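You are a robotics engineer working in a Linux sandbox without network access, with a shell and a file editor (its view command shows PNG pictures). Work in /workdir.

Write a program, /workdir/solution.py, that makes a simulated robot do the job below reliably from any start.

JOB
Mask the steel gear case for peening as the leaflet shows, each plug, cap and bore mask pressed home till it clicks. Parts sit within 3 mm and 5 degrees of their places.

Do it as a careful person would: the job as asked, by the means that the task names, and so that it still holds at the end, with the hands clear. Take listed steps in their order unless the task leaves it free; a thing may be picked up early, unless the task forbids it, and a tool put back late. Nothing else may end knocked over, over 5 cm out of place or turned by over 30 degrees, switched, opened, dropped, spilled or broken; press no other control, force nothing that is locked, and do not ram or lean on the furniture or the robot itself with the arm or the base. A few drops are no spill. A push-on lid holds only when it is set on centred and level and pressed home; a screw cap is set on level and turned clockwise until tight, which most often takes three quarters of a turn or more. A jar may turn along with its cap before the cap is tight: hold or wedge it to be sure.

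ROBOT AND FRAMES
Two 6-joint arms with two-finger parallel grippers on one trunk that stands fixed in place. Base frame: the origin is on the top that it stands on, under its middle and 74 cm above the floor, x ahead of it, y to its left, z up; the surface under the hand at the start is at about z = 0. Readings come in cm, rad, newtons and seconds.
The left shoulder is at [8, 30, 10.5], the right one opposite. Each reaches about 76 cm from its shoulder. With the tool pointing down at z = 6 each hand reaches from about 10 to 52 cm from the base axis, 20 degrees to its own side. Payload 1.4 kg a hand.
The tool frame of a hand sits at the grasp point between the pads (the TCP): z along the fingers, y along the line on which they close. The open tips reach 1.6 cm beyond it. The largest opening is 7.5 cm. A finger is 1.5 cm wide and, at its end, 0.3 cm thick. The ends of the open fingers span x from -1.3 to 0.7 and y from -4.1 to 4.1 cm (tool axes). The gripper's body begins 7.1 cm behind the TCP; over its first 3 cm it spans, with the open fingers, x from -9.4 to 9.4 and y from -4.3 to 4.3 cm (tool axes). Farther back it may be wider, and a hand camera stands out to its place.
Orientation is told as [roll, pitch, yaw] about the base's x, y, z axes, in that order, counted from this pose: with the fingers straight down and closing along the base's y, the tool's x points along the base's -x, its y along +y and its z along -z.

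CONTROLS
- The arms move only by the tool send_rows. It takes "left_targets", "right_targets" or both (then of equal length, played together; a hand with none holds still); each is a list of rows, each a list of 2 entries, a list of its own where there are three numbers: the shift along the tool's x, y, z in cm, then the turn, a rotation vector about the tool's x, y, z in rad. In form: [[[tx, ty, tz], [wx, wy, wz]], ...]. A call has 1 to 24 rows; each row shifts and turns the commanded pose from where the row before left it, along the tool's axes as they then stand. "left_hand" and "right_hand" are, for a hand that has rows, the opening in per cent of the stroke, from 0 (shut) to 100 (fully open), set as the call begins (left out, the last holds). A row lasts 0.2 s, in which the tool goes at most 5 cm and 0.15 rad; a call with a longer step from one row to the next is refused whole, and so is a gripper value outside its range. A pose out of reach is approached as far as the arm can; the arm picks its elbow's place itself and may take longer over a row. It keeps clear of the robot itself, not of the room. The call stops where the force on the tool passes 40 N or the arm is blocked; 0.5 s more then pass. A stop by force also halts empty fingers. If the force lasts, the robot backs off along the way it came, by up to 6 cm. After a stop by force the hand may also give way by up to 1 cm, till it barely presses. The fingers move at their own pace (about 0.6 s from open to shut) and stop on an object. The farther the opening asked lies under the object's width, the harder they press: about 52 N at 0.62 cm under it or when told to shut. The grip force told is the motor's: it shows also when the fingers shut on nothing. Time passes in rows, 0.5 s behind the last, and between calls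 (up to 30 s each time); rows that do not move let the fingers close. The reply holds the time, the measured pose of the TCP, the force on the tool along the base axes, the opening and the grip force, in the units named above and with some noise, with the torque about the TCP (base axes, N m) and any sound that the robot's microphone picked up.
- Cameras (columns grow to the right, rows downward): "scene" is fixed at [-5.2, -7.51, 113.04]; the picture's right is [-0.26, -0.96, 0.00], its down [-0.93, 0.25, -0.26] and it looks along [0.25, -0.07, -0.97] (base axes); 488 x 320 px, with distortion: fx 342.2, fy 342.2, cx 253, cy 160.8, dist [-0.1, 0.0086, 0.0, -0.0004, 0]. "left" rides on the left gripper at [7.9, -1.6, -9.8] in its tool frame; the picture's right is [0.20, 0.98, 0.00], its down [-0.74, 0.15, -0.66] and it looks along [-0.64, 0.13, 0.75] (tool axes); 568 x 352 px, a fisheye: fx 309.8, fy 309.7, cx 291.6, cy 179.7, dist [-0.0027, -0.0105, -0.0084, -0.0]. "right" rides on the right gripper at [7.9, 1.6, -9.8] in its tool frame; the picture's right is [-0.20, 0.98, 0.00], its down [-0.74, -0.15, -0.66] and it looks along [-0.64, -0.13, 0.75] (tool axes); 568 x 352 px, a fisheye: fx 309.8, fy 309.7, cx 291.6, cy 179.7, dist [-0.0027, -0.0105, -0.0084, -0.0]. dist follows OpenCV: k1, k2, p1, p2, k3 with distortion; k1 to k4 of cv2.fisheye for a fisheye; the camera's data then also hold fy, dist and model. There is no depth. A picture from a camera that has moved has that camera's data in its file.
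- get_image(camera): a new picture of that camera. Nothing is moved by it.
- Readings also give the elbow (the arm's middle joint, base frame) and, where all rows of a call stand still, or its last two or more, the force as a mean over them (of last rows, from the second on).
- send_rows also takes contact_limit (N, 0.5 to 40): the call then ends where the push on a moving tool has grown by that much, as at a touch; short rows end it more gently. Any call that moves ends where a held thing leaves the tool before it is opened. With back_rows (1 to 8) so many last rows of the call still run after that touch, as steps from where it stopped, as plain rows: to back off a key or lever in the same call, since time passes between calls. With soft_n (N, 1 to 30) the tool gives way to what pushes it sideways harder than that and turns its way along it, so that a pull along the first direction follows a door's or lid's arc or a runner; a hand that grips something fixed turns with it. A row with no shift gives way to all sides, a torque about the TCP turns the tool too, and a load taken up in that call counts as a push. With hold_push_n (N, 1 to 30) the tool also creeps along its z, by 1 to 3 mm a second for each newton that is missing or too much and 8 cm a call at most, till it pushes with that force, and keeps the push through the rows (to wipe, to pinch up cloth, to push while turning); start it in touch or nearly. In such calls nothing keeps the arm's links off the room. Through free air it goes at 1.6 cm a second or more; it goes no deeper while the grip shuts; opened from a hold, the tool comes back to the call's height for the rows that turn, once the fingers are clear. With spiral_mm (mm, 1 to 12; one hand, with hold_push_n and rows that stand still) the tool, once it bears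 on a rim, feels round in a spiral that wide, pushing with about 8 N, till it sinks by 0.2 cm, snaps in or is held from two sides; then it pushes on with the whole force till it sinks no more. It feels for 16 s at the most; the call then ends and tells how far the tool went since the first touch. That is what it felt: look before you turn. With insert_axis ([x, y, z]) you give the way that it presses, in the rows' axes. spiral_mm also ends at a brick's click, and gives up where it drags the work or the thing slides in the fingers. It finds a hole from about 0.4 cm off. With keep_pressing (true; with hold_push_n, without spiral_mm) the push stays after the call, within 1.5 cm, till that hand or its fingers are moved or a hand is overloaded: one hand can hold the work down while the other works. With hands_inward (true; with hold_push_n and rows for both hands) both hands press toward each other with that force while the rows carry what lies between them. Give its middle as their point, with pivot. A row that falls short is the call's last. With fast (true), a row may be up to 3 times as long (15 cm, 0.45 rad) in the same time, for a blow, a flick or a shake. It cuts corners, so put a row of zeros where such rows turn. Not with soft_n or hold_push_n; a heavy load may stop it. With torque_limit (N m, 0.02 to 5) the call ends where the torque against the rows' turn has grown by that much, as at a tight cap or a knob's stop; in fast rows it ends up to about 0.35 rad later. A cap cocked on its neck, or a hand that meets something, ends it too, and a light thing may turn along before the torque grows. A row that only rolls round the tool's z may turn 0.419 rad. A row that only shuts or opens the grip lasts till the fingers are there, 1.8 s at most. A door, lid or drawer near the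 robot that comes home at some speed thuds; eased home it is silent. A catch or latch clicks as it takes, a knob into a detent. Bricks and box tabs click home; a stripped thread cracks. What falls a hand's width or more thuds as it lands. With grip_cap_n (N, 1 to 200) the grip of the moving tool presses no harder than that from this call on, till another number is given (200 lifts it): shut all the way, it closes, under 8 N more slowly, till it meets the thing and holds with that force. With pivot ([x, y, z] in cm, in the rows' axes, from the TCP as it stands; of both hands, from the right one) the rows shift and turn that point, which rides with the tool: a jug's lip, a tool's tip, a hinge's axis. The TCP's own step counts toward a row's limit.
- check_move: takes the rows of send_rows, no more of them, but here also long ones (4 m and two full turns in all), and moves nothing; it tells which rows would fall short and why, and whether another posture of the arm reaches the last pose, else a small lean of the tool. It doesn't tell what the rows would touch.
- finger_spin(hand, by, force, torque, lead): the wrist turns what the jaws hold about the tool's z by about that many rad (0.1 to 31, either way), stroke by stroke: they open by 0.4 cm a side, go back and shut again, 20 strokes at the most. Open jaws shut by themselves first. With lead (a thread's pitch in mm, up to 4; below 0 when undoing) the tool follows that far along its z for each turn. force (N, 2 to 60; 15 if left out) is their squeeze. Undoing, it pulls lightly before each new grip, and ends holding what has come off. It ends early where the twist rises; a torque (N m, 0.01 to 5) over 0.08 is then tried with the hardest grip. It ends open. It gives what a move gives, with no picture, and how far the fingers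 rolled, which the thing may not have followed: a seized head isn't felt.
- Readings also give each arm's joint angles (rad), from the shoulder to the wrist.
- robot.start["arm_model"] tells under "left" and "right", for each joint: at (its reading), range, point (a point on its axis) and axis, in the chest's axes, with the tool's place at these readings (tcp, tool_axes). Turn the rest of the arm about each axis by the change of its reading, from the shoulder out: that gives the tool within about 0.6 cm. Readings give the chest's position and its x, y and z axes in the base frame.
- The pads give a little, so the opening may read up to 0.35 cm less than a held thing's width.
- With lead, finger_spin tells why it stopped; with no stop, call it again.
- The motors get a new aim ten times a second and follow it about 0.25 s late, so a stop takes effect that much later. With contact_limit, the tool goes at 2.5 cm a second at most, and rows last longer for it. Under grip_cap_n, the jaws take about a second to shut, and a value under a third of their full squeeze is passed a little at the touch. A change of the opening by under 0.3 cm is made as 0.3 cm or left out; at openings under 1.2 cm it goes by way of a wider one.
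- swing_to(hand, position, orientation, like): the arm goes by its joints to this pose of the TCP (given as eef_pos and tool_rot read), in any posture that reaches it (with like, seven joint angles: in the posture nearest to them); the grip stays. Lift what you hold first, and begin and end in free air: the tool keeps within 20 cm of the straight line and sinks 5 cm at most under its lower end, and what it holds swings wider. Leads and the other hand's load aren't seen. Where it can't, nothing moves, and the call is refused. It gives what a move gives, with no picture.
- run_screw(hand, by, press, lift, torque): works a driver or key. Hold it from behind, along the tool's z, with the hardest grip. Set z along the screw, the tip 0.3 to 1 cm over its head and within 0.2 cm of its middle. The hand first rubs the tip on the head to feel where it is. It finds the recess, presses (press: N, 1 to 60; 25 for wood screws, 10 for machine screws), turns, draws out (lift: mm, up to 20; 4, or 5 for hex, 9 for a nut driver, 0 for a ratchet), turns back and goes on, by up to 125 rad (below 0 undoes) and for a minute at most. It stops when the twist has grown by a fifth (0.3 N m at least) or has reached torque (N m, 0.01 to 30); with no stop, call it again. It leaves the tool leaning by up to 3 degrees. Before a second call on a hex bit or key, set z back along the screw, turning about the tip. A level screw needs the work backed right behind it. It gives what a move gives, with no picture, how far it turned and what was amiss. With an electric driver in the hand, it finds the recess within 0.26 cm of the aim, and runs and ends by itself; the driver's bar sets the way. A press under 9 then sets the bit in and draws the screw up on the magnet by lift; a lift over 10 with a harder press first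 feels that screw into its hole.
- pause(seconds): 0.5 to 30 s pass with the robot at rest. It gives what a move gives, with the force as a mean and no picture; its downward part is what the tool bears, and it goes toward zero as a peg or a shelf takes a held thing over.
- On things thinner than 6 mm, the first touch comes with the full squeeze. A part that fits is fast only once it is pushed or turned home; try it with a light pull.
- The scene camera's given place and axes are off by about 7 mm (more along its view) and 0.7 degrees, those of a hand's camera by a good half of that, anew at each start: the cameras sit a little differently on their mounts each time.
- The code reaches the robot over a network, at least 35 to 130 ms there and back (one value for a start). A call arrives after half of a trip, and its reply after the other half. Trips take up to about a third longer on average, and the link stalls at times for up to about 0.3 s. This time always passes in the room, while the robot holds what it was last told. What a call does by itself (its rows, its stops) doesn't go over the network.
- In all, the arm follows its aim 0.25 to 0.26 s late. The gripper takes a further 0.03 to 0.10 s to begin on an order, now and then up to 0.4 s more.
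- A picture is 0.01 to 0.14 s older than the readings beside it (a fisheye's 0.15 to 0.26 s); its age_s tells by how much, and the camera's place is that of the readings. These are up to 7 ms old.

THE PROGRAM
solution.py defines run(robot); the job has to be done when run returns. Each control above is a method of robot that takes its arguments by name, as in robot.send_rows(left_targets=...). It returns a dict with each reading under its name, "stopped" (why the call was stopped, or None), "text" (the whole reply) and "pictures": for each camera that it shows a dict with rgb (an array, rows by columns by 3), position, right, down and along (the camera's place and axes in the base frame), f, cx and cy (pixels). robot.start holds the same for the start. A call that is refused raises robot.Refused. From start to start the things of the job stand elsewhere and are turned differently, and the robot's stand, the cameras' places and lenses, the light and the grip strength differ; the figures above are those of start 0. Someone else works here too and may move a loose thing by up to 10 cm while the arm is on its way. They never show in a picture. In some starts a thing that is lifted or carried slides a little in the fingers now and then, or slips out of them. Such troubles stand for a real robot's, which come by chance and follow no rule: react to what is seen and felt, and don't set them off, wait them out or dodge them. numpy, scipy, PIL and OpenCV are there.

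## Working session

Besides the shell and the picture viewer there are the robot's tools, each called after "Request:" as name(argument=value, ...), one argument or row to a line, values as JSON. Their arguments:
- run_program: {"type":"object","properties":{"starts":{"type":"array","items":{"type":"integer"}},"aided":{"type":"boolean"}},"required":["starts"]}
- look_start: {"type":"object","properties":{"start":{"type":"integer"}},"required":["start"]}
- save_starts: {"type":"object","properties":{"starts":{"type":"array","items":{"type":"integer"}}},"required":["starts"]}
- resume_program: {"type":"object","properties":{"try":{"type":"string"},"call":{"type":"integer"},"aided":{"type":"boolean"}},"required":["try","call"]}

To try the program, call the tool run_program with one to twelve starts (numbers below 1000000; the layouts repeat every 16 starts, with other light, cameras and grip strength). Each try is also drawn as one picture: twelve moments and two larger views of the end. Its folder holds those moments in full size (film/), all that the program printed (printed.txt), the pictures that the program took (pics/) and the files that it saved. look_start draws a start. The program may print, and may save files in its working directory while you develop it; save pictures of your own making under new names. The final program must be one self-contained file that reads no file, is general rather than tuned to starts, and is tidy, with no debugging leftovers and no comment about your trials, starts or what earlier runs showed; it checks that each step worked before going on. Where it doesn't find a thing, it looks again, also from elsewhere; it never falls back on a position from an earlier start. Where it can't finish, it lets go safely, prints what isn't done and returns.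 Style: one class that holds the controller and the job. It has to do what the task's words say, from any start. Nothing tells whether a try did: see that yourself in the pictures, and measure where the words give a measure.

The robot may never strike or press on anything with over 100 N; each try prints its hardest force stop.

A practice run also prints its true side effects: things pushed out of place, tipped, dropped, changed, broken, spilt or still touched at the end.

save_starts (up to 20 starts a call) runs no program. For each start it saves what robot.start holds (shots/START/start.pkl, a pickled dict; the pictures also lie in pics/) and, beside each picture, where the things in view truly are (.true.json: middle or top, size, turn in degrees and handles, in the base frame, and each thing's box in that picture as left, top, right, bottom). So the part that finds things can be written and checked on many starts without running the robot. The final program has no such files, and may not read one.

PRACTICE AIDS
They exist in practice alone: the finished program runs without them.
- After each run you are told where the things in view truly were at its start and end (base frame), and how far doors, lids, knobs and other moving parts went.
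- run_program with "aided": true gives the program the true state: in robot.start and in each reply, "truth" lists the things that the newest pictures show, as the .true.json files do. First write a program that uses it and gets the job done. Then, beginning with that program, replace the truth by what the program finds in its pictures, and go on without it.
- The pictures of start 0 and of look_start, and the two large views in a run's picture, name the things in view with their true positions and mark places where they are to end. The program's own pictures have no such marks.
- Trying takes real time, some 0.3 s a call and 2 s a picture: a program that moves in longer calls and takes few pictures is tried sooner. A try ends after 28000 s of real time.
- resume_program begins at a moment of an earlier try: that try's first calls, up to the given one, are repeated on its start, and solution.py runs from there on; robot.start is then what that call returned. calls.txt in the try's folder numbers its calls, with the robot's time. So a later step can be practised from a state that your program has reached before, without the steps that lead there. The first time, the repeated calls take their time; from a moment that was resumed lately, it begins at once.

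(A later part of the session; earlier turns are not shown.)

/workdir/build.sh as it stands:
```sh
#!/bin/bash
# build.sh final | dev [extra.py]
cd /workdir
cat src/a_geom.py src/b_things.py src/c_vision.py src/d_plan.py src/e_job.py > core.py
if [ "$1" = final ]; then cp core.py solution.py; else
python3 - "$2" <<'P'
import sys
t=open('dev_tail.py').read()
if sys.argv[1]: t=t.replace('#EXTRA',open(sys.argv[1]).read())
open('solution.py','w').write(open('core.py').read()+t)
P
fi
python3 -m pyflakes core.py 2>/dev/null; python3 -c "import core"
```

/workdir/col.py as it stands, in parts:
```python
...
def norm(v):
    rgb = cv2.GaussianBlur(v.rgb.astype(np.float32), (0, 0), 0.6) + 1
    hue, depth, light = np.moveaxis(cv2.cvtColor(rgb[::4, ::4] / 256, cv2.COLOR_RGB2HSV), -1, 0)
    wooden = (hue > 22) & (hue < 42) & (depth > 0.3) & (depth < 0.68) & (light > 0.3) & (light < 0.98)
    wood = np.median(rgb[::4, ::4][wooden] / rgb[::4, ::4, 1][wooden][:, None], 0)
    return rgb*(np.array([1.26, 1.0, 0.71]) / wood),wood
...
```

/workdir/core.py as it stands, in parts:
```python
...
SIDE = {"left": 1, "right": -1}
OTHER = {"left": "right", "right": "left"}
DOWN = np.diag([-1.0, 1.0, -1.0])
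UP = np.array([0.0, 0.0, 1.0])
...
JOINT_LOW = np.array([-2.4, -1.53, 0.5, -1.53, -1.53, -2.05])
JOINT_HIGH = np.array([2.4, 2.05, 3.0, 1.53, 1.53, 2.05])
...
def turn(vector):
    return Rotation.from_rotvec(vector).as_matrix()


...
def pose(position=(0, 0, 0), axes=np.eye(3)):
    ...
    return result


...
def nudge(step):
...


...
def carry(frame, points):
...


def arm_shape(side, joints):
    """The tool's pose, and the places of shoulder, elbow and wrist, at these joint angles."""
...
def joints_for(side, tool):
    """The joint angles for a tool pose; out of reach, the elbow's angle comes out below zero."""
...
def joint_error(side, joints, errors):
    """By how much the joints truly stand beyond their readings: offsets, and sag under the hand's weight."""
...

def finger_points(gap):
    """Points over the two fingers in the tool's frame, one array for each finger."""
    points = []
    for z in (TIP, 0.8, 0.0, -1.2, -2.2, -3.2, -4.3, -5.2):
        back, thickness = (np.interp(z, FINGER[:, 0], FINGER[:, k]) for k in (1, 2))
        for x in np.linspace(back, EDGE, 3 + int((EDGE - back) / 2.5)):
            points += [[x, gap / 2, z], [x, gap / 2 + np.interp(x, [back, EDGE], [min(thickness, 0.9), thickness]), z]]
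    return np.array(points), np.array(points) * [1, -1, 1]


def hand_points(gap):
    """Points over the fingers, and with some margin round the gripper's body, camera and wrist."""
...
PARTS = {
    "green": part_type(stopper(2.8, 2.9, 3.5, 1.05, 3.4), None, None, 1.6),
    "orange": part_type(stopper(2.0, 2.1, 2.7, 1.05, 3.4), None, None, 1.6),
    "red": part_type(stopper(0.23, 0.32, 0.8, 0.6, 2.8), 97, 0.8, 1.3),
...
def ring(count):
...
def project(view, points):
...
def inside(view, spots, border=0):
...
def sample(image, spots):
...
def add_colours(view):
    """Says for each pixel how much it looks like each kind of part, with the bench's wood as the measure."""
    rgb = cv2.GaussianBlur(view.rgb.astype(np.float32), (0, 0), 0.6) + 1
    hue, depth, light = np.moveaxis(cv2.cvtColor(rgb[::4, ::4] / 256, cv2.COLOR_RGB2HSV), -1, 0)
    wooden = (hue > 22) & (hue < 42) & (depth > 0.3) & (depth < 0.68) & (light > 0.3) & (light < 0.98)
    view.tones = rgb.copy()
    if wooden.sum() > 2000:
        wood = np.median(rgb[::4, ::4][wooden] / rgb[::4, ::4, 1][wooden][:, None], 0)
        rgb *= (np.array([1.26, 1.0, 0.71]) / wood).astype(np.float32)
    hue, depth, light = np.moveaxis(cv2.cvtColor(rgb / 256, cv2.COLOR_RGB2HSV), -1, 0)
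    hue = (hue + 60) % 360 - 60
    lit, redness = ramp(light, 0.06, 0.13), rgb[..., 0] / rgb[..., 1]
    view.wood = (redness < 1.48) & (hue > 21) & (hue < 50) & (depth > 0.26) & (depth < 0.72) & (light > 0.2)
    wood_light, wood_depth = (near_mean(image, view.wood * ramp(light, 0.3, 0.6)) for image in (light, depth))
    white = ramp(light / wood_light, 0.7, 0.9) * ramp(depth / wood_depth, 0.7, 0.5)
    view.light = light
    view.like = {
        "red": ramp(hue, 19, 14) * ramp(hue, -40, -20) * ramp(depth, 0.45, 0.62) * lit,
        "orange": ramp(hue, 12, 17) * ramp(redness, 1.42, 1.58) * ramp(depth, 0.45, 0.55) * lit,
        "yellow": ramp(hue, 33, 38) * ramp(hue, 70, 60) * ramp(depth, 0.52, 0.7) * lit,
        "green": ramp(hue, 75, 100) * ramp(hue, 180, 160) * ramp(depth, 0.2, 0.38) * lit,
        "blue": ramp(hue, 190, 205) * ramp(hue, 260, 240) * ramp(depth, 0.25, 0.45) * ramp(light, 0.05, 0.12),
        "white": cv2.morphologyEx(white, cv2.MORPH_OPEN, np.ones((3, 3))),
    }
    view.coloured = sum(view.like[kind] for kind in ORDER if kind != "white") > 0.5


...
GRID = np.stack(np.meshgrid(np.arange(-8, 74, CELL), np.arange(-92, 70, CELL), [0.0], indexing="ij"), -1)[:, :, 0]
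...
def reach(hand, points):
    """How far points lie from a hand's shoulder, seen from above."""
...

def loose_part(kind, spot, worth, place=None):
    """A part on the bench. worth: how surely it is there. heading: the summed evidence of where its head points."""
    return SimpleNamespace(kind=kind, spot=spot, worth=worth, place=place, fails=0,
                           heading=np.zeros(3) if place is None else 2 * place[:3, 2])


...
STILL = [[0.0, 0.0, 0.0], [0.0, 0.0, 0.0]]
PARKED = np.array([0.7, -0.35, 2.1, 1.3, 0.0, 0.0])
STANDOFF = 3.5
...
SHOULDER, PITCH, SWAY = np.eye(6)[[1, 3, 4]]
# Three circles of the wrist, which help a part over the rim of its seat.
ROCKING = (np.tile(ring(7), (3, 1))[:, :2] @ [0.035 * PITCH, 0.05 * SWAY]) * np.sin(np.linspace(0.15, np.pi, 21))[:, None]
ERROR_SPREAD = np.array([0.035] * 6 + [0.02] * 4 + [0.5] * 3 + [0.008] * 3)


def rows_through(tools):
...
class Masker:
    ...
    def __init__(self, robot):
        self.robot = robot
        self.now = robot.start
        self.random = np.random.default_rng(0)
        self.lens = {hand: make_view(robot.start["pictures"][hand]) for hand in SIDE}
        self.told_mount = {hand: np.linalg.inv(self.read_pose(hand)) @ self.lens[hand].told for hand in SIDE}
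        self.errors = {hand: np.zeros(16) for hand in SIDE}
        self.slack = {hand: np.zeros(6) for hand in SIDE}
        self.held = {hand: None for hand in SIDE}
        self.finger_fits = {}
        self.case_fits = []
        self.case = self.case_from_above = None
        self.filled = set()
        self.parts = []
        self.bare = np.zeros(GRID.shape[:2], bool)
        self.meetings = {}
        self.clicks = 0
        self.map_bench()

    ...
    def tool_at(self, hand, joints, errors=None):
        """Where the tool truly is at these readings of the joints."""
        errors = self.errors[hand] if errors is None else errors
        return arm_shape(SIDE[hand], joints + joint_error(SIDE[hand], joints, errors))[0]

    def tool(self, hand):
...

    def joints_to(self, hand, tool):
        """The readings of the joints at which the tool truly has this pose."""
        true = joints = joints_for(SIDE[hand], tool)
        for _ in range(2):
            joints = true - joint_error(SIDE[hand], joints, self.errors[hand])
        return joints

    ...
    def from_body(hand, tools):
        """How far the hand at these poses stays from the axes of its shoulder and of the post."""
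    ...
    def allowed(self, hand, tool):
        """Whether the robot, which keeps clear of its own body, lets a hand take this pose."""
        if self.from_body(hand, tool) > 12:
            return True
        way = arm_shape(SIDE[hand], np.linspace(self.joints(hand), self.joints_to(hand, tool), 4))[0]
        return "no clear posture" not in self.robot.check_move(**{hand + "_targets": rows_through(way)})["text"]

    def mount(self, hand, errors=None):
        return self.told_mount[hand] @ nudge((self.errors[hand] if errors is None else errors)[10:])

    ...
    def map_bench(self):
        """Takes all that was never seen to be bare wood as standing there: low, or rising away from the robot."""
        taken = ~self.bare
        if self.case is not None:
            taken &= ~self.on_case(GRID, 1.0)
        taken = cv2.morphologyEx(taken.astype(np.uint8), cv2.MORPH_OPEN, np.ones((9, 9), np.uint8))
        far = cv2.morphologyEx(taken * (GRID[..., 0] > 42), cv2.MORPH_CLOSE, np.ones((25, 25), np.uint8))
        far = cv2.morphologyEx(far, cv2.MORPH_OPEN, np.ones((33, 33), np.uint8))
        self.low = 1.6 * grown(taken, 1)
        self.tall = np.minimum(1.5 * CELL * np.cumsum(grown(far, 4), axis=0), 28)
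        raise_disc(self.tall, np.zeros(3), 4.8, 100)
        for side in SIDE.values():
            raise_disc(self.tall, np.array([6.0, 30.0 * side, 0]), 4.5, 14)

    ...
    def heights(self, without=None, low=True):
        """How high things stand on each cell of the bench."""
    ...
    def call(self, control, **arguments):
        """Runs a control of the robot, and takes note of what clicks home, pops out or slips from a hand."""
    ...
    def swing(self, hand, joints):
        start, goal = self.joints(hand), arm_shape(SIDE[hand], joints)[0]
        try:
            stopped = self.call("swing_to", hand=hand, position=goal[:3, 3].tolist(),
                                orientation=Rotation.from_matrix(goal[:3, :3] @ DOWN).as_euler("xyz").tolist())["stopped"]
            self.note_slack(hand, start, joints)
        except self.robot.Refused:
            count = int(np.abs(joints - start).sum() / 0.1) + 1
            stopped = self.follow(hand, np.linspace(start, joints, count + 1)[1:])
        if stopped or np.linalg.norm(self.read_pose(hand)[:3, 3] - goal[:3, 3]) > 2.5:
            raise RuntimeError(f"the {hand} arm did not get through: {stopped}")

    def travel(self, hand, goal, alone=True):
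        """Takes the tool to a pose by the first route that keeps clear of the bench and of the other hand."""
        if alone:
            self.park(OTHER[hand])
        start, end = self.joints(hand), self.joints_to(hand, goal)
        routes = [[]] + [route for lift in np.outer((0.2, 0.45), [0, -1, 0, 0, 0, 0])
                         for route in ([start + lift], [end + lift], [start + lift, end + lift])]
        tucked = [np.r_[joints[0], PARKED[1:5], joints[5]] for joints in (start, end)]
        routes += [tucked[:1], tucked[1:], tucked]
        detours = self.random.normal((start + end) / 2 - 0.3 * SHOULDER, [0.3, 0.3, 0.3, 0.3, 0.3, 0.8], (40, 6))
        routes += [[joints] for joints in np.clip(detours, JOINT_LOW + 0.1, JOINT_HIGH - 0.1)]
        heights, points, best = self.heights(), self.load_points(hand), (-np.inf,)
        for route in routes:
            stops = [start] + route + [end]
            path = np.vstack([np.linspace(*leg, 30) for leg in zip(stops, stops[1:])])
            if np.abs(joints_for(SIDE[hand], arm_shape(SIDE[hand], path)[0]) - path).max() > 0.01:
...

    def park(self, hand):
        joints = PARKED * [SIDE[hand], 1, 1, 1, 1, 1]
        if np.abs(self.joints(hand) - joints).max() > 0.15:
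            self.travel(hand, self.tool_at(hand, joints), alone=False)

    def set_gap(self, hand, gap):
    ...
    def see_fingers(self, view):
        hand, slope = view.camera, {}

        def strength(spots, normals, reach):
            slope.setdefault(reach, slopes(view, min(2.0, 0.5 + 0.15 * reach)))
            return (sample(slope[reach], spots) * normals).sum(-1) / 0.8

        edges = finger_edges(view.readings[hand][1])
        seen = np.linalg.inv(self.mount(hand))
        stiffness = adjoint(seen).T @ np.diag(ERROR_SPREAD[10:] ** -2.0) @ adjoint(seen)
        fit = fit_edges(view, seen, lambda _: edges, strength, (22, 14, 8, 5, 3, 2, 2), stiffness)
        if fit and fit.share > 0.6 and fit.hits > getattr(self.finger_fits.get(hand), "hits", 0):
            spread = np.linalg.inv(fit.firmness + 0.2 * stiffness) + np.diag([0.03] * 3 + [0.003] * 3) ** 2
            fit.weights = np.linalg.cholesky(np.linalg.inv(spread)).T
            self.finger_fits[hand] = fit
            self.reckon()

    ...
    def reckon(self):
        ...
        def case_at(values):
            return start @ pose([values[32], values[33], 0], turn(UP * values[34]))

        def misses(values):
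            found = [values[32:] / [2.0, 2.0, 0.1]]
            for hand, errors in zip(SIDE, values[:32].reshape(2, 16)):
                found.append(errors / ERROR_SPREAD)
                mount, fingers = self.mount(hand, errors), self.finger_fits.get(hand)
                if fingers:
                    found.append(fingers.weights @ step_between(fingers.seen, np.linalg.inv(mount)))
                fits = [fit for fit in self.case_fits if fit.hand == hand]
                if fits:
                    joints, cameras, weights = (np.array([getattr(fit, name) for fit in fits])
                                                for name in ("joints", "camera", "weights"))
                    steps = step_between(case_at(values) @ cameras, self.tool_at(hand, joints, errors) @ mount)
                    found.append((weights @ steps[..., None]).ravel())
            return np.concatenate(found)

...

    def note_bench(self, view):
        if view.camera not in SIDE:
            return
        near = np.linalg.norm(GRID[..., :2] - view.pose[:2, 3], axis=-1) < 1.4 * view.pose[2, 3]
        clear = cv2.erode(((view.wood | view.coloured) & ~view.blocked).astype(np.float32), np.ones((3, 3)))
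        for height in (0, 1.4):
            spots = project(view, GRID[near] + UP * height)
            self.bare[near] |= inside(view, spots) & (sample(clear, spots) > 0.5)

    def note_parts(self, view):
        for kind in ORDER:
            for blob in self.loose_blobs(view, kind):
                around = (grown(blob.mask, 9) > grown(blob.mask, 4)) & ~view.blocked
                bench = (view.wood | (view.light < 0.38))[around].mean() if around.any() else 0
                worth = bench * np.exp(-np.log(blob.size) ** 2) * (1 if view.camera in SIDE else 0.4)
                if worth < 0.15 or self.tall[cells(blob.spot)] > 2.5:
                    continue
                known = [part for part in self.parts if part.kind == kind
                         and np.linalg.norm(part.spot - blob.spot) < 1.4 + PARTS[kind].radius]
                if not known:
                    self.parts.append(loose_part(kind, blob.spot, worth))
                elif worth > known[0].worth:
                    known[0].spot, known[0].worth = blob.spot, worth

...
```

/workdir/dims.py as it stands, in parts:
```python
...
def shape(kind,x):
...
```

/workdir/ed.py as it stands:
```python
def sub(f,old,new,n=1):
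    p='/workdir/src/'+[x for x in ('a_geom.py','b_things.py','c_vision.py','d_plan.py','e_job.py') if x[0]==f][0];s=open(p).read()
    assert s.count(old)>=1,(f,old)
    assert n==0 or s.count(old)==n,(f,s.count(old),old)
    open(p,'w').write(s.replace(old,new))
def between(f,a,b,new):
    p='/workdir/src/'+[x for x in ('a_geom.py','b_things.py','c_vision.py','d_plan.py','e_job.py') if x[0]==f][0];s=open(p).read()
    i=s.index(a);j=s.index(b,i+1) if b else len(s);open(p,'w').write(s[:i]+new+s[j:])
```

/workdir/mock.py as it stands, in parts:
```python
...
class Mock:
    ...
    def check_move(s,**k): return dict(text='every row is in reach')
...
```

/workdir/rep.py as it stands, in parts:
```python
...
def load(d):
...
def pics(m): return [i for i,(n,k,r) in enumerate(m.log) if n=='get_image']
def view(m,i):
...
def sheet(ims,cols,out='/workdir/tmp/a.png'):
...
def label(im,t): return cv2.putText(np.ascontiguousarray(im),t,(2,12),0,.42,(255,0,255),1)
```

```bash
cd /workdir && cat rep.py && cat hard2.py && ls ba*.py && cat ba4.py 2>/dev/null | head -80; ls runs | tail -12
```

```text
"""replay helper: views of a logged run with its final calibration"""
import pickle,sys,os
from core import *
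np.set_printoptions(precision=2,suppress=True,linewidth=200)
def load(d):
    log,tv,st=pickle.load(open(f'/workdir/runs/{d}/log.pkl','rb'))
    m=Masker(SimpleNamespace(start=log[0][2]))
    for k in ('errors','case','case_fits','finger_fits'): setattr(m,k,st[k])
    m.log,m.tv,m.st=log,tv,st
    return m
def pics(m): return [i for i,(n,k,r) in enumerate(m.log) if n=='get_image']
def view(m,i):
    cam=m.log[i][1]['camera'];j=i
    while m.log[j][0]=='get_image' or isinstance(m.log[j][2],str): j-=1
    m.now=m.log[j][2]
    v=make_view(m.log[i][2]['pictures'][cam]);v.camera,v.readings,v.n=cam,{h:(m.joints(h),m.gap(h)) for h in SIDE},i
    add_colours(v);return m.place_camera(v)
def crop(v,c,r=24,z=4,img=None):
    img=v.rgb if img is None else img
    M=np.array([[z,0,-z*(c[0]-r)],[0,z,-z*(c[1]-r)]],float)
    return cv2.warpAffine(img,M,(2*r*z,2*r*z),flags=cv2.INTER_CUBIC),M
def sheet(ims,cols,out='/workdir/tmp/a.png'):
    ims=list(ims);ims+=[0*ims[0]]*(-len(ims)%cols)
    cv2.imwrite(out,np.vstack([np.hstack(ims[i:i+cols]) for i in range(0,len(ims),cols)])[...,::-1])
def label(im,t): return cv2.putText(np.ascontiguousarray(im),t,(2,12),0,.42,(255,0,255),1)
from rep import *
import time
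m=load('012_start0');m.errors={h:np.zeros(16) for h in SIDE};m.bare[:]=True;m.case=pose([32.5,-25,0]);m.map_bench();m.allowed=lambda h,t:m.from_body(h,t)>5.5
for kind,x,y in [('yellow',8.1,-.3),('red',15.3,-27.4),('yellow',14,-34.2),('blue',15.4,-31.8),('red',7.9,9.8),('red',49.6,-70),('yellow',53,-62)]:
    out=[];t=time.time()
    for a in range(0,360,30):
        P = pose(axes=turn(UP * np.radians(a)) @ turn([0, PARTS[kind].lying, 0]));P = shifted(P, ([x, y, 0] - middle(P, kind)) * [1, 1, 0] - UP * underside(P, kind))
        try: p=m.plan_pick(loose_part(kind, middle(P, kind), 1, P));out.append(p.hand[0]+p.use[0]+'%.1f'%p.gap)
        except RuntimeError: out.append('NONE')
    print(kind,x,y,' '.join(out),round((time.time()-t)/12,2))
ba.py
ba2.py
ba3.py
ba4.py
base_exp.py
from ba3 import *
use=[NAMESX.index(n) for n in 'f0x f0y f0z f0rx f0ry'.split()]
def fit(S,nfit,mean,spread,parts=False):
    def un(v): 
        X=np.zeros((2,64)); X[0,use]=v[16:21]; X[1,use]=v[37:42]
        return dict(left=(v[:16],X[0]),right=(v[21:37],X[1])),S['case']@pose([v[42],v[43],0],turn(UP*v[44])),pose([v[45],v[46],0],turn(UP*v[47])),v[48:54]
    def res(v):
        A,case,G,bias=un(v); out=[v[42:45]/[2,2,.1],(v[:21]-mean)/spread,(v[21:42]-mean)/spread,v[45:48]/[2,2,.03],bias/.005]
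        for h,(e,x) in A.items():
            M=S['told'][h]@nudge(e[10:]); f=S['fingers'][h]
            out.append(f.weights@step_between(f.seen,np.linalg.inv(M)))
            F=[f for f in S['fits'] if f.hand==h][:nfit]
            j,c,w=(np.array([getattr(f,n) for f in F]) for n in('joints','camera','weights'))
            out.append((w@step_between(case@c,tool(h,j,e,x)@M)[...,None]).ravel())
            R=[r for r in S['rows'] if r['hand']==h]
            if parts:
                C=G@tool(h,np.array([r['j'] for r in R]),e,x)@M
                cam=np.array([r['cam']*(1+bias[ORDER.index(r['kind'])]) for r in R]); t=np.array([r['true'] for r in R])
                dd=np.einsum('nji,nj->ni',C[:,:3,:3],t-C[:,:3,3])-cam
                u=unit(cam); al=(dd*u).sum(1,keepdims=True)
                out.append((( dd-al*u)/0.07+al*u/0.15).ravel())
        return np.concatenate(out)
    r=least_squares(res,np.r_[mean,mean,np.zeros(12)],x_scale=np.r_[spread,spread,1,1,.03,1,1,.03,[.01]*6],max_nfev=15)
    return un(r.x)
d=np.pi/180
old=(np.zeros(21),np.r_[SP,[1e-5]*5])
new=(np.r_[np.zeros(6),np.array([.4,.2,1.2,1.6])*d,np.zeros(6),0,0,0,0,-.8*d],np.r_[[.035]*6,np.array([.3,.4,.5,.45])*d,[.5]*3,[.008]*3,1e-4,.2,.1,.25*d,.45*d])
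if __name__=='__main__':
  for name,S in D.items():
    if len(S['rows'])<8: continue
    m=load(name); HO=[]
    for (n,kind,vp,place,fp,share,hands,spread,span,sq) in m.tv:
        if spread[1]==0.25: v=view(m,n); HO.append({h:v.readings[h][0] for h in SIDE})
    best=fit(S,99,*new,parts=True)
    print(name,'bias',best[3]*100,'z',[best[0][h][1][2].round(2) for h in SIDE])
    for tag,pr,n in (('old5',old,5),('new5',new,5),('newall',new,99)):
        A=fit(S,n,*pr)[0]; ez=[]
        for h in SIDE:
            j=np.array([r['j'] for r in S['rows'] if r['hand']==h])
            ez+=list((tool(h,j,*A[h])-tool(h,j,*best[0][h]))[:,2,3])
        hh=np.array([sum(SIDE[h]*(tool(h,J[h][None],*A[h])-tool(h,J[h][None],*best[0][h]))[0,:3,3] for h in SIDE) for J in HO])
        print('   %-7s z rms %.2f max %.2f'%(tag,np.sqrt(np.mean(np.square(ez))),np.abs(ez).max()),'hand-hand mean',hh.mean(0),'max',abs(hh).max(0))
012_start4
013_start0
014_start0
015_start0
016_start16
016_start18
016_start19
016_start22
016_start26
016_start27
016_start29
016_start31
```

```bash
cd /workdir && cat ba3.py | head -70; cp -r src src_v4
```

```text
from rep import *
D=pickle.load(open('tmp/ba.pkl','rb'))
SP=np.array([0.035]*6+[0.02]*4+[0.5]*3+[0.008]*3)
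def R_(ax,a): return pose(axes=turn(np.asarray(a)[...,None]*np.eye(3)[ax]))
NAMESX=[f'f{k}{c}' for k in range(6) for c in ('x','y','z','rx','ry','rz')]+[f'j{k}{c}' for k in range(6) for c in('sin','cos','sin2','cos2')]+['basesagx','basesagy','rollsag','swaysag2']
SX=np.array(([.3]*3+[.015]*3)*6+[.015]*24+[.015]*4)
def tool(h,j,e,x):
    q=j+joint_error(SIDE[h],j,e)
    c=x[36:60].reshape(6,4); q=q+c[:,0]*np.sin(j)+c[:,1]*np.cos(j)+c[:,2]*np.sin(2*j)+c[:,3]*np.cos(2*j)
    T0=arm_shape(SIDE[h],j)[0]; w=T0[...,:3,3]-8*T0[...,:3,2]-4*T0[...,:3,0]-[6,30*SIDE[h],0]
    q[...,5]+=x[62]*T0[...,2,1]
    N=nudge(x[:36].reshape(6,6))
    sag=pose(axes=turn(np.stack([-x[60]*w[...,1]/30,x[61]*w[...,0]/30,0*w[...,0]],-1)))
    T=pose([6,30*SIDE[h],0])@sag@N[0]@pose([0,0,10.49])@R_(2,q[...,0])@pose([2,0,0])@N[1]@R_(1,q[...,1])@pose([0,0,26.4])@N[2]@R_(1,q[...,2]-.2402)@pose([0,0,25.224])@N[3]@R_(1,q[...,3]+.2402)@pose([0,0,7.4])@N[4]@R_(0,-q[...,4])@N[5]@R_(2,q[...,5])@pose([4.4,0,16.63])
    return T
j=np.random.rand(3,6); assert abs(tool('left',j,np.zeros(16),np.zeros(64))-arm_shape(1,j)[0]).max()<1e-6
def problem(S,use,sx=SX):
    nx=len(use)
    def un(v):
        X=np.zeros((2,64)); X[:,use]=v[44:].reshape(2,nx)
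        return dict(left=(v[:16],X[0]),right=(v[16:32],X[1])),S['case']@pose([v[32],v[33],0],turn(UP*v[34])),pose([v[35],v[36],0],turn(UP*v[37])),v[38:44]
    def res(v,X=None):
        A,case,G,bias=un(v); out=[v[32:35]/[2,2,.1],v[35:38]/[2,2,.03],bias/0.01,v[44:]/np.tile(sx[use],2)]
        for k,(h,(e,x)) in enumerate(A.items()):
            if X is not None: x=x+X[k]
            out+=[e/SP]
            M=S['told'][h]@nudge(e[10:]); f=S['fingers'][h]
            out.append(f.weights@step_between(f.seen,np.linalg.inv(M)))
            F=[f for f in S['fits'] if f.hand==h]
            j,c,w=(np.array([getattr(f,n) for f in F]) for n in('joints','camera','weights'))
            out.append((w@step_between(case@c,tool(h,j,e,x)@M)[...,None]).ravel())
            R=[r for r in S['rows'] if r['hand']==h]
            if R:
                C=G@tool(h,np.array([r['j'] for r in R]),e,x)@M
                cam=np.array([r['cam']*(1+bias[ORDER.index(r['kind'])]) for r in R]); t=np.array([r['true'] for r in R])
                dd=np.einsum('nji,nj->ni',C[:,:3,:3],t-C[:,:3,3])-cam
                u=unit(cam); al=(dd*u).sum(1,keepdims=True)
                out.append((( dd-al*u)/0.07+al*u/0.15).ravel())
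        return np.concatenate(out)
    v0=np.zeros(44+2*nx); v0[:16]=S['errors']['left']; v0[16:32]=S['errors']['right']
    r=least_squares(res,v0,x_scale=np.r_[SP,SP,1,1,.03,1,1,.03,[.01]*6,sx[use],sx[use]],max_nfev=12)
    return r,res
if __name__=='__main__':
    use=[NAMESX.index(n) for n in sys.argv[1:]]
    gains=[];vals=[];tot=0
    for d,S in D.items():
        if len(S['rows'])<8: continue
        r,res=problem(S,use); Q,_=np.linalg.qr(r.jac); tot+=r.cost
        if use: print(d,'%.0f'%r.cost,(r.x[44:]*np.where(np.tile(SX[use],2)<.1,57,1)), 'sag',r.x[6:10]*57,r.x[22:26]*57)
        for k in range(2):
            g=[];w=[]
            for i in range(64):
                X=np.zeros((2,64)); X[k,i]=1e-5; J=(res(r.x,X)-r.fun)/1e-5; J=J-Q@(Q.T@J)
                a=J@J+SX[i]**-2; g.append((J@r.fun)**2/a/2-0.5*np.log(a*SX[i]**2)); w.append(-(J@r.fun)/a/SX[i])
            gains.append(g);vals.append(w)
    gains=np.array(gains);vals=np.array(vals);print('total',tot)
    for i in np.argsort(-gains.sum(0))[:7]: print(NAMESX[i],'%.0f'%gains[:,i].sum(),vals[:,i].round(1))
```

```bash
cd /workdir && cat > t_cm.py <<'E'
import pickle,collections,re
C=collections.Counter()
for d in ('16','19','22','29','31'):
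    log=pickle.load(open(f'runs/016_start{d}/log.pkl','rb'))[0]
    for n,k,r in log:
        if n=='check_move':
            t=r if isinstance(r,str) else r['text']
            C[re.sub(r'[-\d.]+','#',t)[:420]]+=1; keys=None if isinstance(r,str) else list(r)
print(keys)
for t,c in C.most_common(12): print(c,repr(t))
E
python3 t_cm.py
```

```text
['stopped', 'text', 'every row is in reach', 'pictures']
2428 'right hand would fall short: row # (row #: the arm would meet the other arm; short by # cm and # rad; no clear posture reaches the last pose from here)'
2038 'left hand would fall short: row # (row #: the arm would meet the other arm; short by # cm and # rad; no clear posture reaches the last pose from here)'
653 'right hand would fall short: row # (row #: the arm would meet the other arm; short by # cm and # rad; no clear posture reaches the last pose from here; it does with the tool turned by [#, #, #] rad about the base axes)'
496 'left hand would fall short: row # (row #: the arm would meet the other arm; short by # cm and # rad; no clear posture reaches the last pose from here; it does with the tool turned by [#, #, #] rad about the base axes)'
343 'every row is in reach'
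186 "right hand would fall short: row # (row #: the arm would meet the robot's body; short by # cm and # rad; no clear posture reaches the last pose from here; it does with the tool turned by [#, #, #] rad about the base axes)"
66 "right hand would fall short: row #, # (row #: the arm would meet the robot's body; short by # cm and # rad; no clear posture reaches the last pose from here; it does with the tool turned by [#, #, #] rad about the base axes)"
25 "right hand would fall short: row #, #, # (row #: the arm would meet the robot's body; short by # cm and # rad; no clear posture reaches the last pose from here; it does with the tool turned by [#, #, #] rad about the base axes)"
8 "right hand would fall short: row #, # (row #: the arm would meet the robot's body; short by # cm and # rad; another posture of the arm reaches the last pose)"
4 'left hand would fall short: row #, # (row #: the arm would meet the other arm; short by # cm and # rad; no clear posture reaches the last pose from here)'
3 "right hand would fall short: row #, #, # (row #: the arm would meet the robot's body; short by # cm and # rad; another posture of the arm reaches the last pose)"
2 "right hand would fall short: row #, # (row #: the arm would meet the robot's body; short by # cm and # rad; no clear posture reaches the last pose from here)"
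```

```bash
cd /workdir && cat > e1.py <<'E'
from ed import *
# A: arm model
sub('a','''def finger_points(gap):''','''def arm_foot(side, errors):
    """What takes a pose of the arm as it is drawn to the true one, as its foot is a little shifted and tilted."""
    foot = pose([6.0, 30.0 * side, 0.0])
    return foot @ nudge(np.r_[0, errors[16:], 0]) @ np.linalg.inv(foot)


def finger_points(gap):''')
sub('e','''ROCKING = (np.tile(ring(7), (3, 1))[:, :2] @ [0.035 * PITCH, 0.05 * SWAY]) * np.sin(np.linspace(0.15, np.pi, 21))[:, None]
ERROR_SPREAD = np.array([0.035] * 6 + [0.02] * 4 + [0.5] * 3 + [0.008] * 3)
''','''CIRCLES = np.tile(ring(7), (3, 1))[:, :2] * np.sin(np.linspace(0.15, np.pi, 21))[:, None]
ROCKING = CIRCLES @ [0.035 * PITCH, 0.05 * SWAY]
# An arm's errors: six joint offsets, four sags, its camera's shift and turn, its foot's shift (y, z) and tilt (x, y).
USUAL_ERRORS = np.r_[np.zeros(6), 0.007, 0.0035, 0.021, 0.028, np.zeros(9), -0.014]
ERROR_SPREAD = np.r_[[0.035] * 6, 0.005, 0.007, 0.009, 0.008, [0.5] * 3, [0.008] * 3, 0.2, 0.1, 0.0045, 0.008]
''')
sub('e','{hand: np.zeros(16) for hand in SIDE}','{hand: USUAL_ERRORS for hand in SIDE}')
sub('e','''        return arm_shape(SIDE[hand], joints + joint_error(SIDE[hand], joints, errors))[0]
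''','''        true = joints + joint_error(SIDE[hand], joints, errors)
        return arm_foot(SIDE[hand], errors) @ arm_shape(SIDE[hand], true)[0]
''')
between('e','    def joints_to(self','    def mount(self','''    def true_joints(self, hand, tool):
        return joints_for(SIDE[hand], np.linalg.inv(arm_foot(SIDE[hand], self.errors[hand])) @ tool)

    def joints_to(self, hand, tool):
        """The readings of the joints at which the tool truly has this pose."""
        true = joints = self.true_joints(hand, tool)
        for _ in range(2):
            joints = true - joint_error(SIDE[hand], joints, self.errors[hand])
        return joints

    def room(self, hand, tools):
        """How far the arm is from a joint's stop or the post between the arms; below zero where it is out of reach."""
        true = self.true_joints(hand, tools)
        joints = true - joint_error(SIDE[hand], true, self.errors[hand])
        _, shoulder, _, wrist = arm_shape(SIDE[hand], true)
        post = np.min([np.linalg.norm((shoulder + share * (wrist - shoulder))[..., :2], axis=-1)
                       for share in (0.6, 0.8, 1.0)], 0)
        return np.min([(joints - JOINT_LOW).min(-1), (JOINT_HIGH - joints).min(-1), true[..., 2] - JOINT_LOW[2],
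                       (post - 6.5) / 20], 0)

    def allowed(self, hand, tool):
        """Whether the robot, which keeps clear of itself, lets a hand take this pose once the other one is parked."""
        way = arm_shape(SIDE[hand], np.linspace(self.joints(hand), self.joints_to(hand, tool), 4))[0]
        question = {hand + "_targets": rows_through(way)}
        answer = self.robot.check_move(**question)["text"]
        if "other arm" in answer and not self.parked(OTHER[hand]):
            self.park(OTHER[hand])
            answer = self.robot.check_move(**question)["text"]
        return "no clear posture" not in answer

''')
sub('e','errors)[10:])','errors)[10:16])')
sub('e','ERROR_SPREAD[10:] **','ERROR_SPREAD[10:16] **')
sub('e','''    def park(self, hand):
        joints = PARKED * [SIDE[hand], 1, 1, 1, 1, 1]
        if np.abs(self.joints(hand) - joints).max() > 0.15:
            self.travel(hand, self.tool_at(hand, joints), alone=False)
''','''    def parked(self, hand):
        return np.abs(self.joints(hand) - PARKED[hand]).max() < 0.15

    def park(self, hand):
        if not self.parked(hand):
            self.travel(hand, self.tool_at(hand, PARKED[hand]), alone=False)
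''')
sub('e','PARKED = np.array([0.7, -0.35, 2.1, 1.3, 0.0, 0.0])','PARKED = {hand: np.array([0.7 * side, -0.35, 2.1, 1.3, 0.0, 0.0]) for hand, side in SIDE.items()}')
sub('e','PARKED[1:5]','PARKED[hand][1:5]')
sub('e','''pose([values[32], values[33], 0], turn(UP * values[34]))''','''pose([values[-3], values[-2], 0], turn(UP * values[-1]))''')
sub('e','values[32:] /','values[-3:] /')
sub('e','values[:32].reshape(2, 16)','values[:-3].reshape(2, -1)',2)
sub('e','found.append(errors / ERROR_SPREAD)','found.append((errors - USUAL_ERRORS) / ERROR_SPREAD)')
sub('d','''def loose_part(''','''def from_body(tools):
    """How far a hand at these poses stays from the axes of the shoulders and of the post between them."""
    points = carry(tools, hand_points(3)[-50:])
    return np.min([reach(hand, points) for hand in SIDE] + [2 + np.linalg.norm(points[..., :2], axis=-1)], 0).min(-1)


def loose_part(''')
sub('e','self.from_body(hand, ','from_body(',0)
sub('e','''            stopped = self.call("swing_to", hand=hand, position=goal[:3, 3].tolist(),
                                orientation=Rotation.from_matrix(goal[:3, :3] @ DOWN).as_euler("xyz").tolist())["stopped"]
''','''            stopped = self.call("swing_to", hand=hand, position=goal[:3, 3].tolist(), orientation=angles)["stopped"]
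''')
sub('e','''        start, goal = self.joints(hand), arm_shape(SIDE[hand], joints)[0]
''','''        start, goal = self.joints(hand), arm_shape(SIDE[hand], joints)[0]
        angles = Rotation.from_matrix(goal[:3, :3] @ DOWN).as_euler("xyz").tolist()
''')
# F
sub('b','3.5, 1.05, 3.4','3.5, 1.1, 3.4'); sub('b','2.7, 1.05, 3.4','2.7, 1.1, 3.4')
E
python3 e1.py && ./build.sh dev && sed -i 's/    m.log,m.tv,m.st=log,tv,st/    m.log,m.tv,m.st=log,tv,st\n    if len(m.errors["left"])<20:\n        m.errors={h:USUAL_ERRORS for h in SIDE};m.reckon();m.reckon()/' rep.py && python3 - <<'E'
import json,glob
for f in sorted(glob.glob('/workdir/shots/22/pics/*scene*.true.json')):
    d=json.load(open(f));d=d['things'] if isinstance(d,dict) else d
    for t in d: print({k:v for k,v in t.items() if k!='box'})
E
```

```text
{'name': 'large bore mask', 'centre': [45.9, -5.0, 1.7], 'size': [7.0, 7.0, 3.4], 'yaw': -51.0, 'tilt': 0, 'foot_top_z': [0.0, 3.4]}
{'name': 'small bore mask', 'centre': [22.8, -67.0, 1.7], 'size': [5.4, 5.4, 3.4], 'yaw': -125.0, 'tilt': 0, 'foot_top_z': [0.0, 3.4]}
{'name': 'red masking plug', 'centre': [27.6, 12.0, 0.7], 'size': [1.6, 1.6, 2.8], 'yaw': 154.0, 'tilt': 97, 'foot_top_z': [-0.4, 1.9]}
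{'name': 'red masking plug', 'centre': [6.6, -6.0, 0.7], 'size': [1.6, 1.6, 2.8], 'yaw': 115.0, 'tilt': 97, 'foot_top_z': [-0.4, 1.9]}
{'name': 'red masking plug', 'centre': [34.8, 12.8, 0.7], 'size': [1.6, 1.6, 2.8], 'yaw': 19.0, 'tilt': 97, 'foot_top_z': [-0.4, 1.9]}
{'name': 'red masking plug', 'centre': [37.4, -52.5, 0.7], 'size': [1.6, 1.6, 2.8], 'yaw': 39.0, 'tilt': 97, 'foot_top_z': [-0.4, 1.9]}
{'name': 'red masking plug', 'centre': [40.8, -42.9, 0.7], 'size': [1.6, 1.6, 2.8], 'yaw': -48.0, 'tilt': 97, 'foot_top_z': [-0.4, 1.9]}
{'name': 'yellow masking plug', 'centre': [8.1, -0.3, 1.0], 'size': [2.2, 2.2, 2.8], 'yaw': -45.0, 'tilt': 103, 'foot_top_z': [-0.4, 2.4]}
{'name': 'yellow masking plug', 'centre': [18.0, 21.1, 1.0], 'size': [2.2, 2.2, 2.8], 'yaw': -74.0, 'tilt': 103, 'foot_top_z': [-0.6, 2.6]}
{'name': 'yellow masking plug', 'centre': [11.8, -21.8, 1.0], 'size': [2.2, 2.2, 2.8], 'yaw': -31.0, 'tilt': 103, 'foot_top_z': [-0.4, 2.4]}
{'name': 'yellow masking plug', 'centre': [43.6, -62.5, 1.0], 'size': [2.2, 2.2, 2.8], 'yaw': -31.0, 'tilt': 103, 'foot_top_z': [-0.6, 2.6]}
{'name': 'blue masking cap', 'centre': [23.0, -9.3, 0.6], 'size': [1.4, 1.4, 2.6], 'yaw': -144.0, 'tilt': 90, 'foot_top_z': [-0.3, 1.5]}
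{'name': 'blue masking cap', 'centre': [15.3, -16.3, 0.7], 'size': [1.4, 1.4, 2.6], 'yaw': 112.0, 'tilt': 90, 'foot_top_z': [0.0, 1.4]}
{'name': 'blue masking cap', 'centre': [38.5, -47.6, 0.7], 'size': [1.4, 1.4, 2.6], 'yaw': 124.0, 'tilt': 90, 'foot_top_z': [0.0, 1.4]}
{'name': 'blue masking cap', 'centre': [16.3, -59.6, 0.7], 'size': [1.4, 1.4, 2.6], 'yaw': -62.0, 'tilt': 90, 'foot_top_z': [0.0, 1.4]}
{'name': 'white masking cap', 'centre': [32.4, -9.2, 0.7], 'size': [1.6, 1.6, 1.8], 'yaw': -41.0, 'tilt': 90, 'foot_top_z': [-0.3, 1.8]}
```

```bash
cd /workdir && cat > e2.py <<'E'
from ed import *
sub('e','self.bare = np.zeros(GRID.shape[:2], bool)','self.votes = np.zeros(GRID.shape[:2])')
sub('e','''        """Takes all that was never seen to be bare wood as standing there: low, or rising away from the robot."""
        taken = ~self.bare
''','''        """Takes all that is not known to be bare wood as standing there: low, or rising away from the robot."""
        taken = self.votes <= 0
''')
between('e','    def note_bench(','    def note_parts(','''    def note_bench(self, view):
        """Lets a hand camera's picture vote on which cells are bare wood: the nearer it was taken, the louder."""
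        if view.camera not in SIDE:
            return
        distance = np.linalg.norm(GRID - view.pose[:3, 3], axis=-1)
        near = distance < 1.75 * view.pose[2, 3]
        wood, clear = (cv2.erode(mask.astype(np.uint8), np.ones((3, 3))) for mask in (view.wood, view.wood | view.coloured))
        says = np.where(view.blocked, 0, np.where(clear, 0.2 + 0.8 * wood, -1.0)).astype(np.float32)
        spots = project(view, GRID[near] + np.array([0, 1.4])[:, None, None] * UP)
        self.votes[near] += (sample(says, spots) * inside(view, spots)).max(0) * (30 / distance[near]) ** 2

''')
E
python3 e2.py && ./build.sh dev && cat > t_map.py <<'E'
from rep import *
ims=[]
for d in sys.argv[1:]:
    m=load(d); notes=open(f'runs/{d}/notes.txt').read().split('\n')
    end=int([l for l in notes if ' fetch ' in l][0][1:].split()[0])
    for i in pics(m):
        if i<end: m.note_bench(view(m,i))
    m.map_bench(); h=m.heights()
    new=np.clip(np.minimum(h,6)[::-1,::-1]*40,0,255).astype(np.uint8)
    old=cv2.imread(f'runs/{d}/map.png',0); old=np.clip(old.astype(int)*2,0,240).astype(np.uint8)
    ims.append(label(np.dstack([old,new,new]),d))
sheet(ims,2)
E
python3 t_map.py 016_start{16,18,19,22,26,27,29,31}
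```

```text
(no output)
```

View /workdir/tmp/a.png

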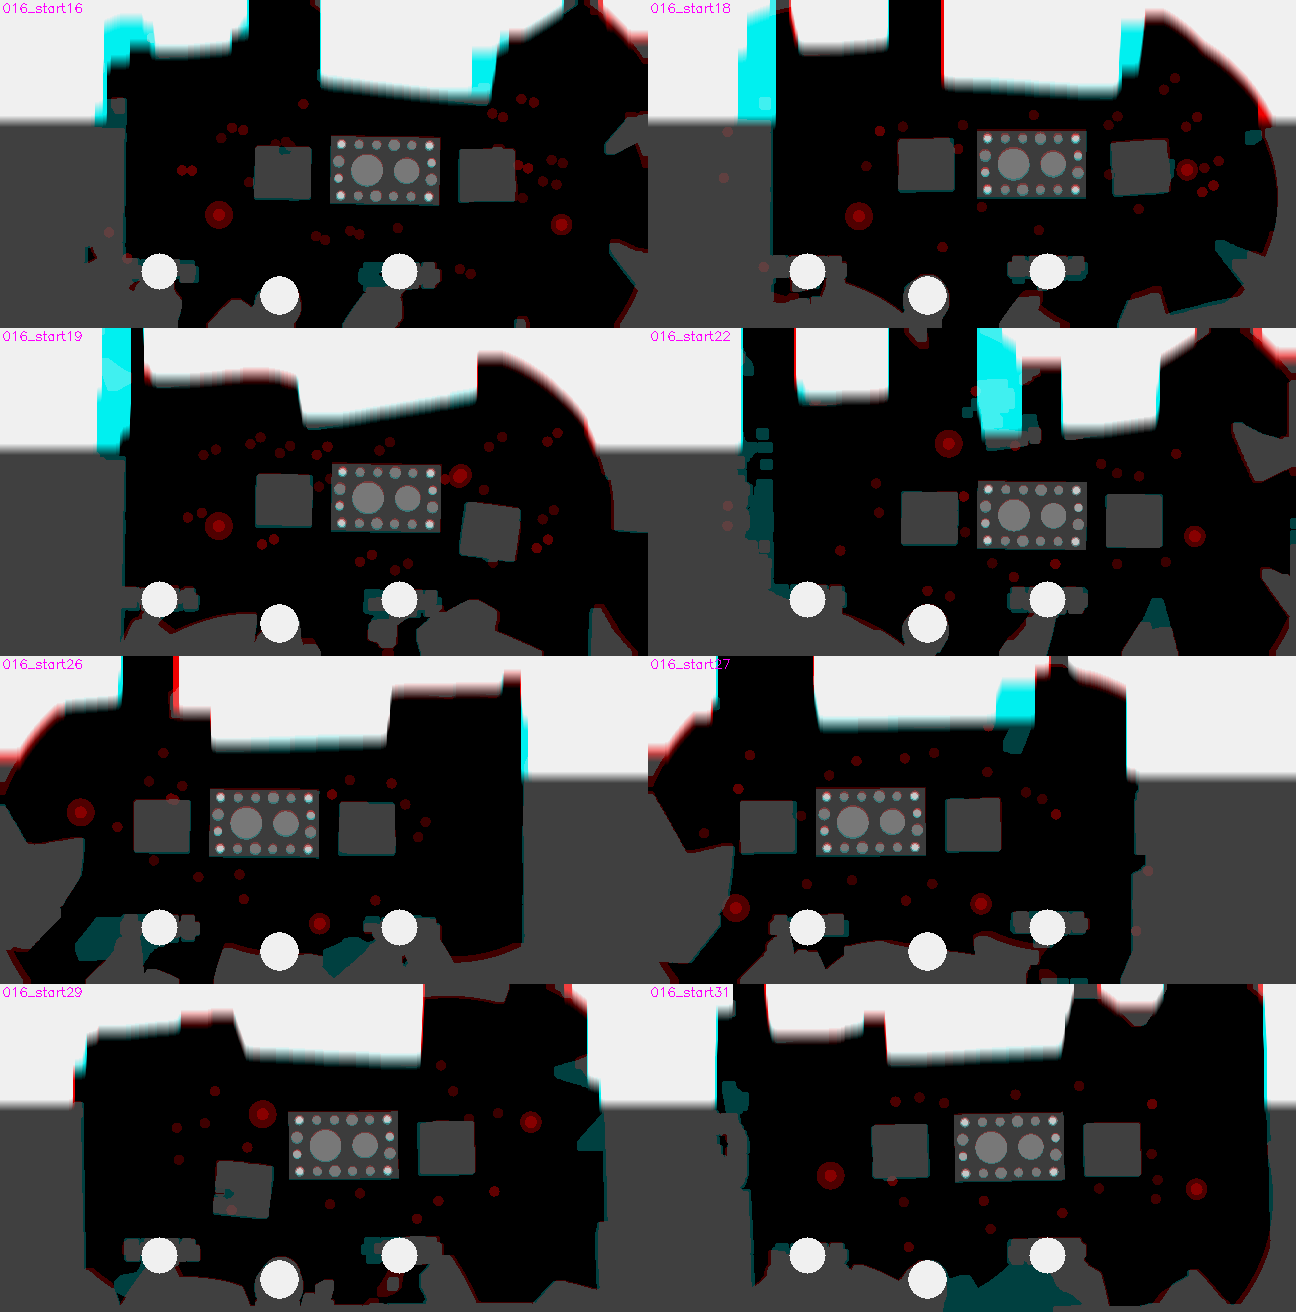

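```bash
cd /workdir && cat > t_map2.py <<'E'
from rep import *
d='016_start22';m=load(d); notes=open(f'runs/{d}/notes.txt').read().split('\n')
end=int([l for l in notes if ' fetch ' in l][0][1:].split()[0]);ims=[]
for i in pics(m):
    if i<end:
        v=view(m,i)
        if v.camera!='scene' and inside(v,project(v,[[55,-25,0]]))[0]:
            a=v.rgb.copy();b=a.copy();b[v.wood]=b[v.wood]*[0.3,1,1]
            ims+=[label(cv2.resize(a,None,fx=.6,fy=.6),str(i)),cv2.resize(b,None,fx=.6,fy=.6)]
sheet(ims,4)
E
python3 t_map2.py
```

```text
(no output)
```

View /workdir/tmp/a.png

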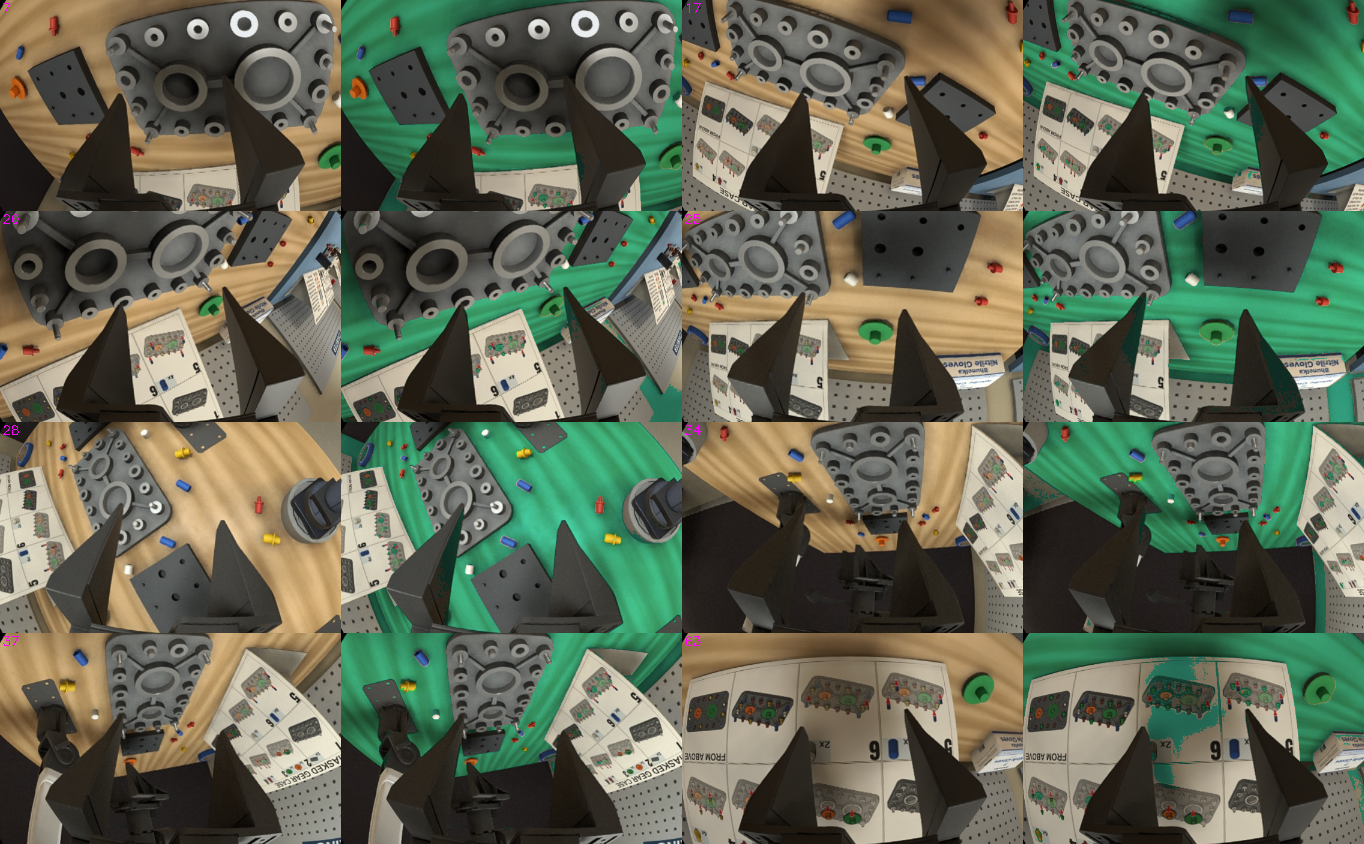

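```bash
cd /workdir && cat > t_map3.py <<'E'
from rep import *
def sat(v):
    rgb=cv2.GaussianBlur(v.rgb.astype(np.float32),(0,0),.6)+1
    hue,depth,light=np.moveaxis(cv2.cvtColor(rgb[::4,::4]/256,cv2.COLOR_RGB2HSV),-1,0)
    wooden=(hue>22)&(hue<42)&(depth>.3)&(depth<.68)&(light>.3)&(light<.98)
    if wooden.sum()>2000: rgb*=(np.array([1.26,1,.71])/np.median(rgb[::4,::4][wooden]/rgb[::4,::4,1][wooden][:,None],0)).astype(np.float32)
    return cv2.cvtColor(rgb/256,cv2.COLOR_RGB2HSV)[...,1],wooden.sum()
for s in (16,18,19,22,26,27,29,31):
    m=load(f'016_start{s}');P=[]
    for i in pics(m)[:20]:
        v=view(m,i)
        if v.camera=='scene': continue
        d,n=sat(v);w=cv2.erode((v.wood&~v.blocked).astype(np.uint8),np.ones((9,9)))>0
        P.append(np.percentile(d[w],[2,10,50]))
        if s==22 and i==63: print('leaf',n,np.percentile(d[60:190,210:310][v.wood[60:190,210:310]],[10,50,90,99]),'wood',P[-1])
    print(s,np.min(P,0),np.median(P,0))
E
python3 t_map3.py
```

```text
16 [0.27 0.29 0.43] [0.3  0.39 0.44]
18 [0.28 0.29 0.43] [0.31 0.39 0.44]
19 [0.27 0.28 0.42] [0.34 0.39 0.44]
leaf 2772 [0.26 0.27 0.31 0.52] wood [0.27 0.29 0.44]
22 [0.27 0.28 0.42] [0.31 0.39 0.44]
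26 [0.27 0.35 0.43] [0.35 0.39 0.44]
27 [0.28 0.31 0.42] [0.36 0.39 0.44]
29 [0.27 0.36 0.43] [0.37 0.4  0.44]
31 [0.28 0.29 0.43] [0.33 0.39 0.44]
```

```bash
cd /workdir && cat > e3.py <<'E'
from ed import *
sub('c','''    view.light = light
''','''    view.light, view.bare = light, view.wood & (depth > 0.34)
''')
sub('e','''        wood, clear = (cv2.erode(mask.astype(np.uint8), np.ones((3, 3))) for mask in (view.wood, view.wood | view.coloured))
        says = np.where(view.blocked, 0, np.where(clear, 0.2 + 0.8 * wood, -1.0)).astype(np.float32)
''','''        says = np.select([view.blocked, view.bare, view.coloured], [0.0, 1.0, 0.2], -1.0)
''')
sub('e','''.max(0) * (30 / distance[near]) ** 2''','''.max(0) / distance[near] ** 2''')
E
python3 e3.py && ./build.sh dev && python3 t_map.py 016_start{16,18,19,22,26,27,29,31}
```

```text
(no output)
```

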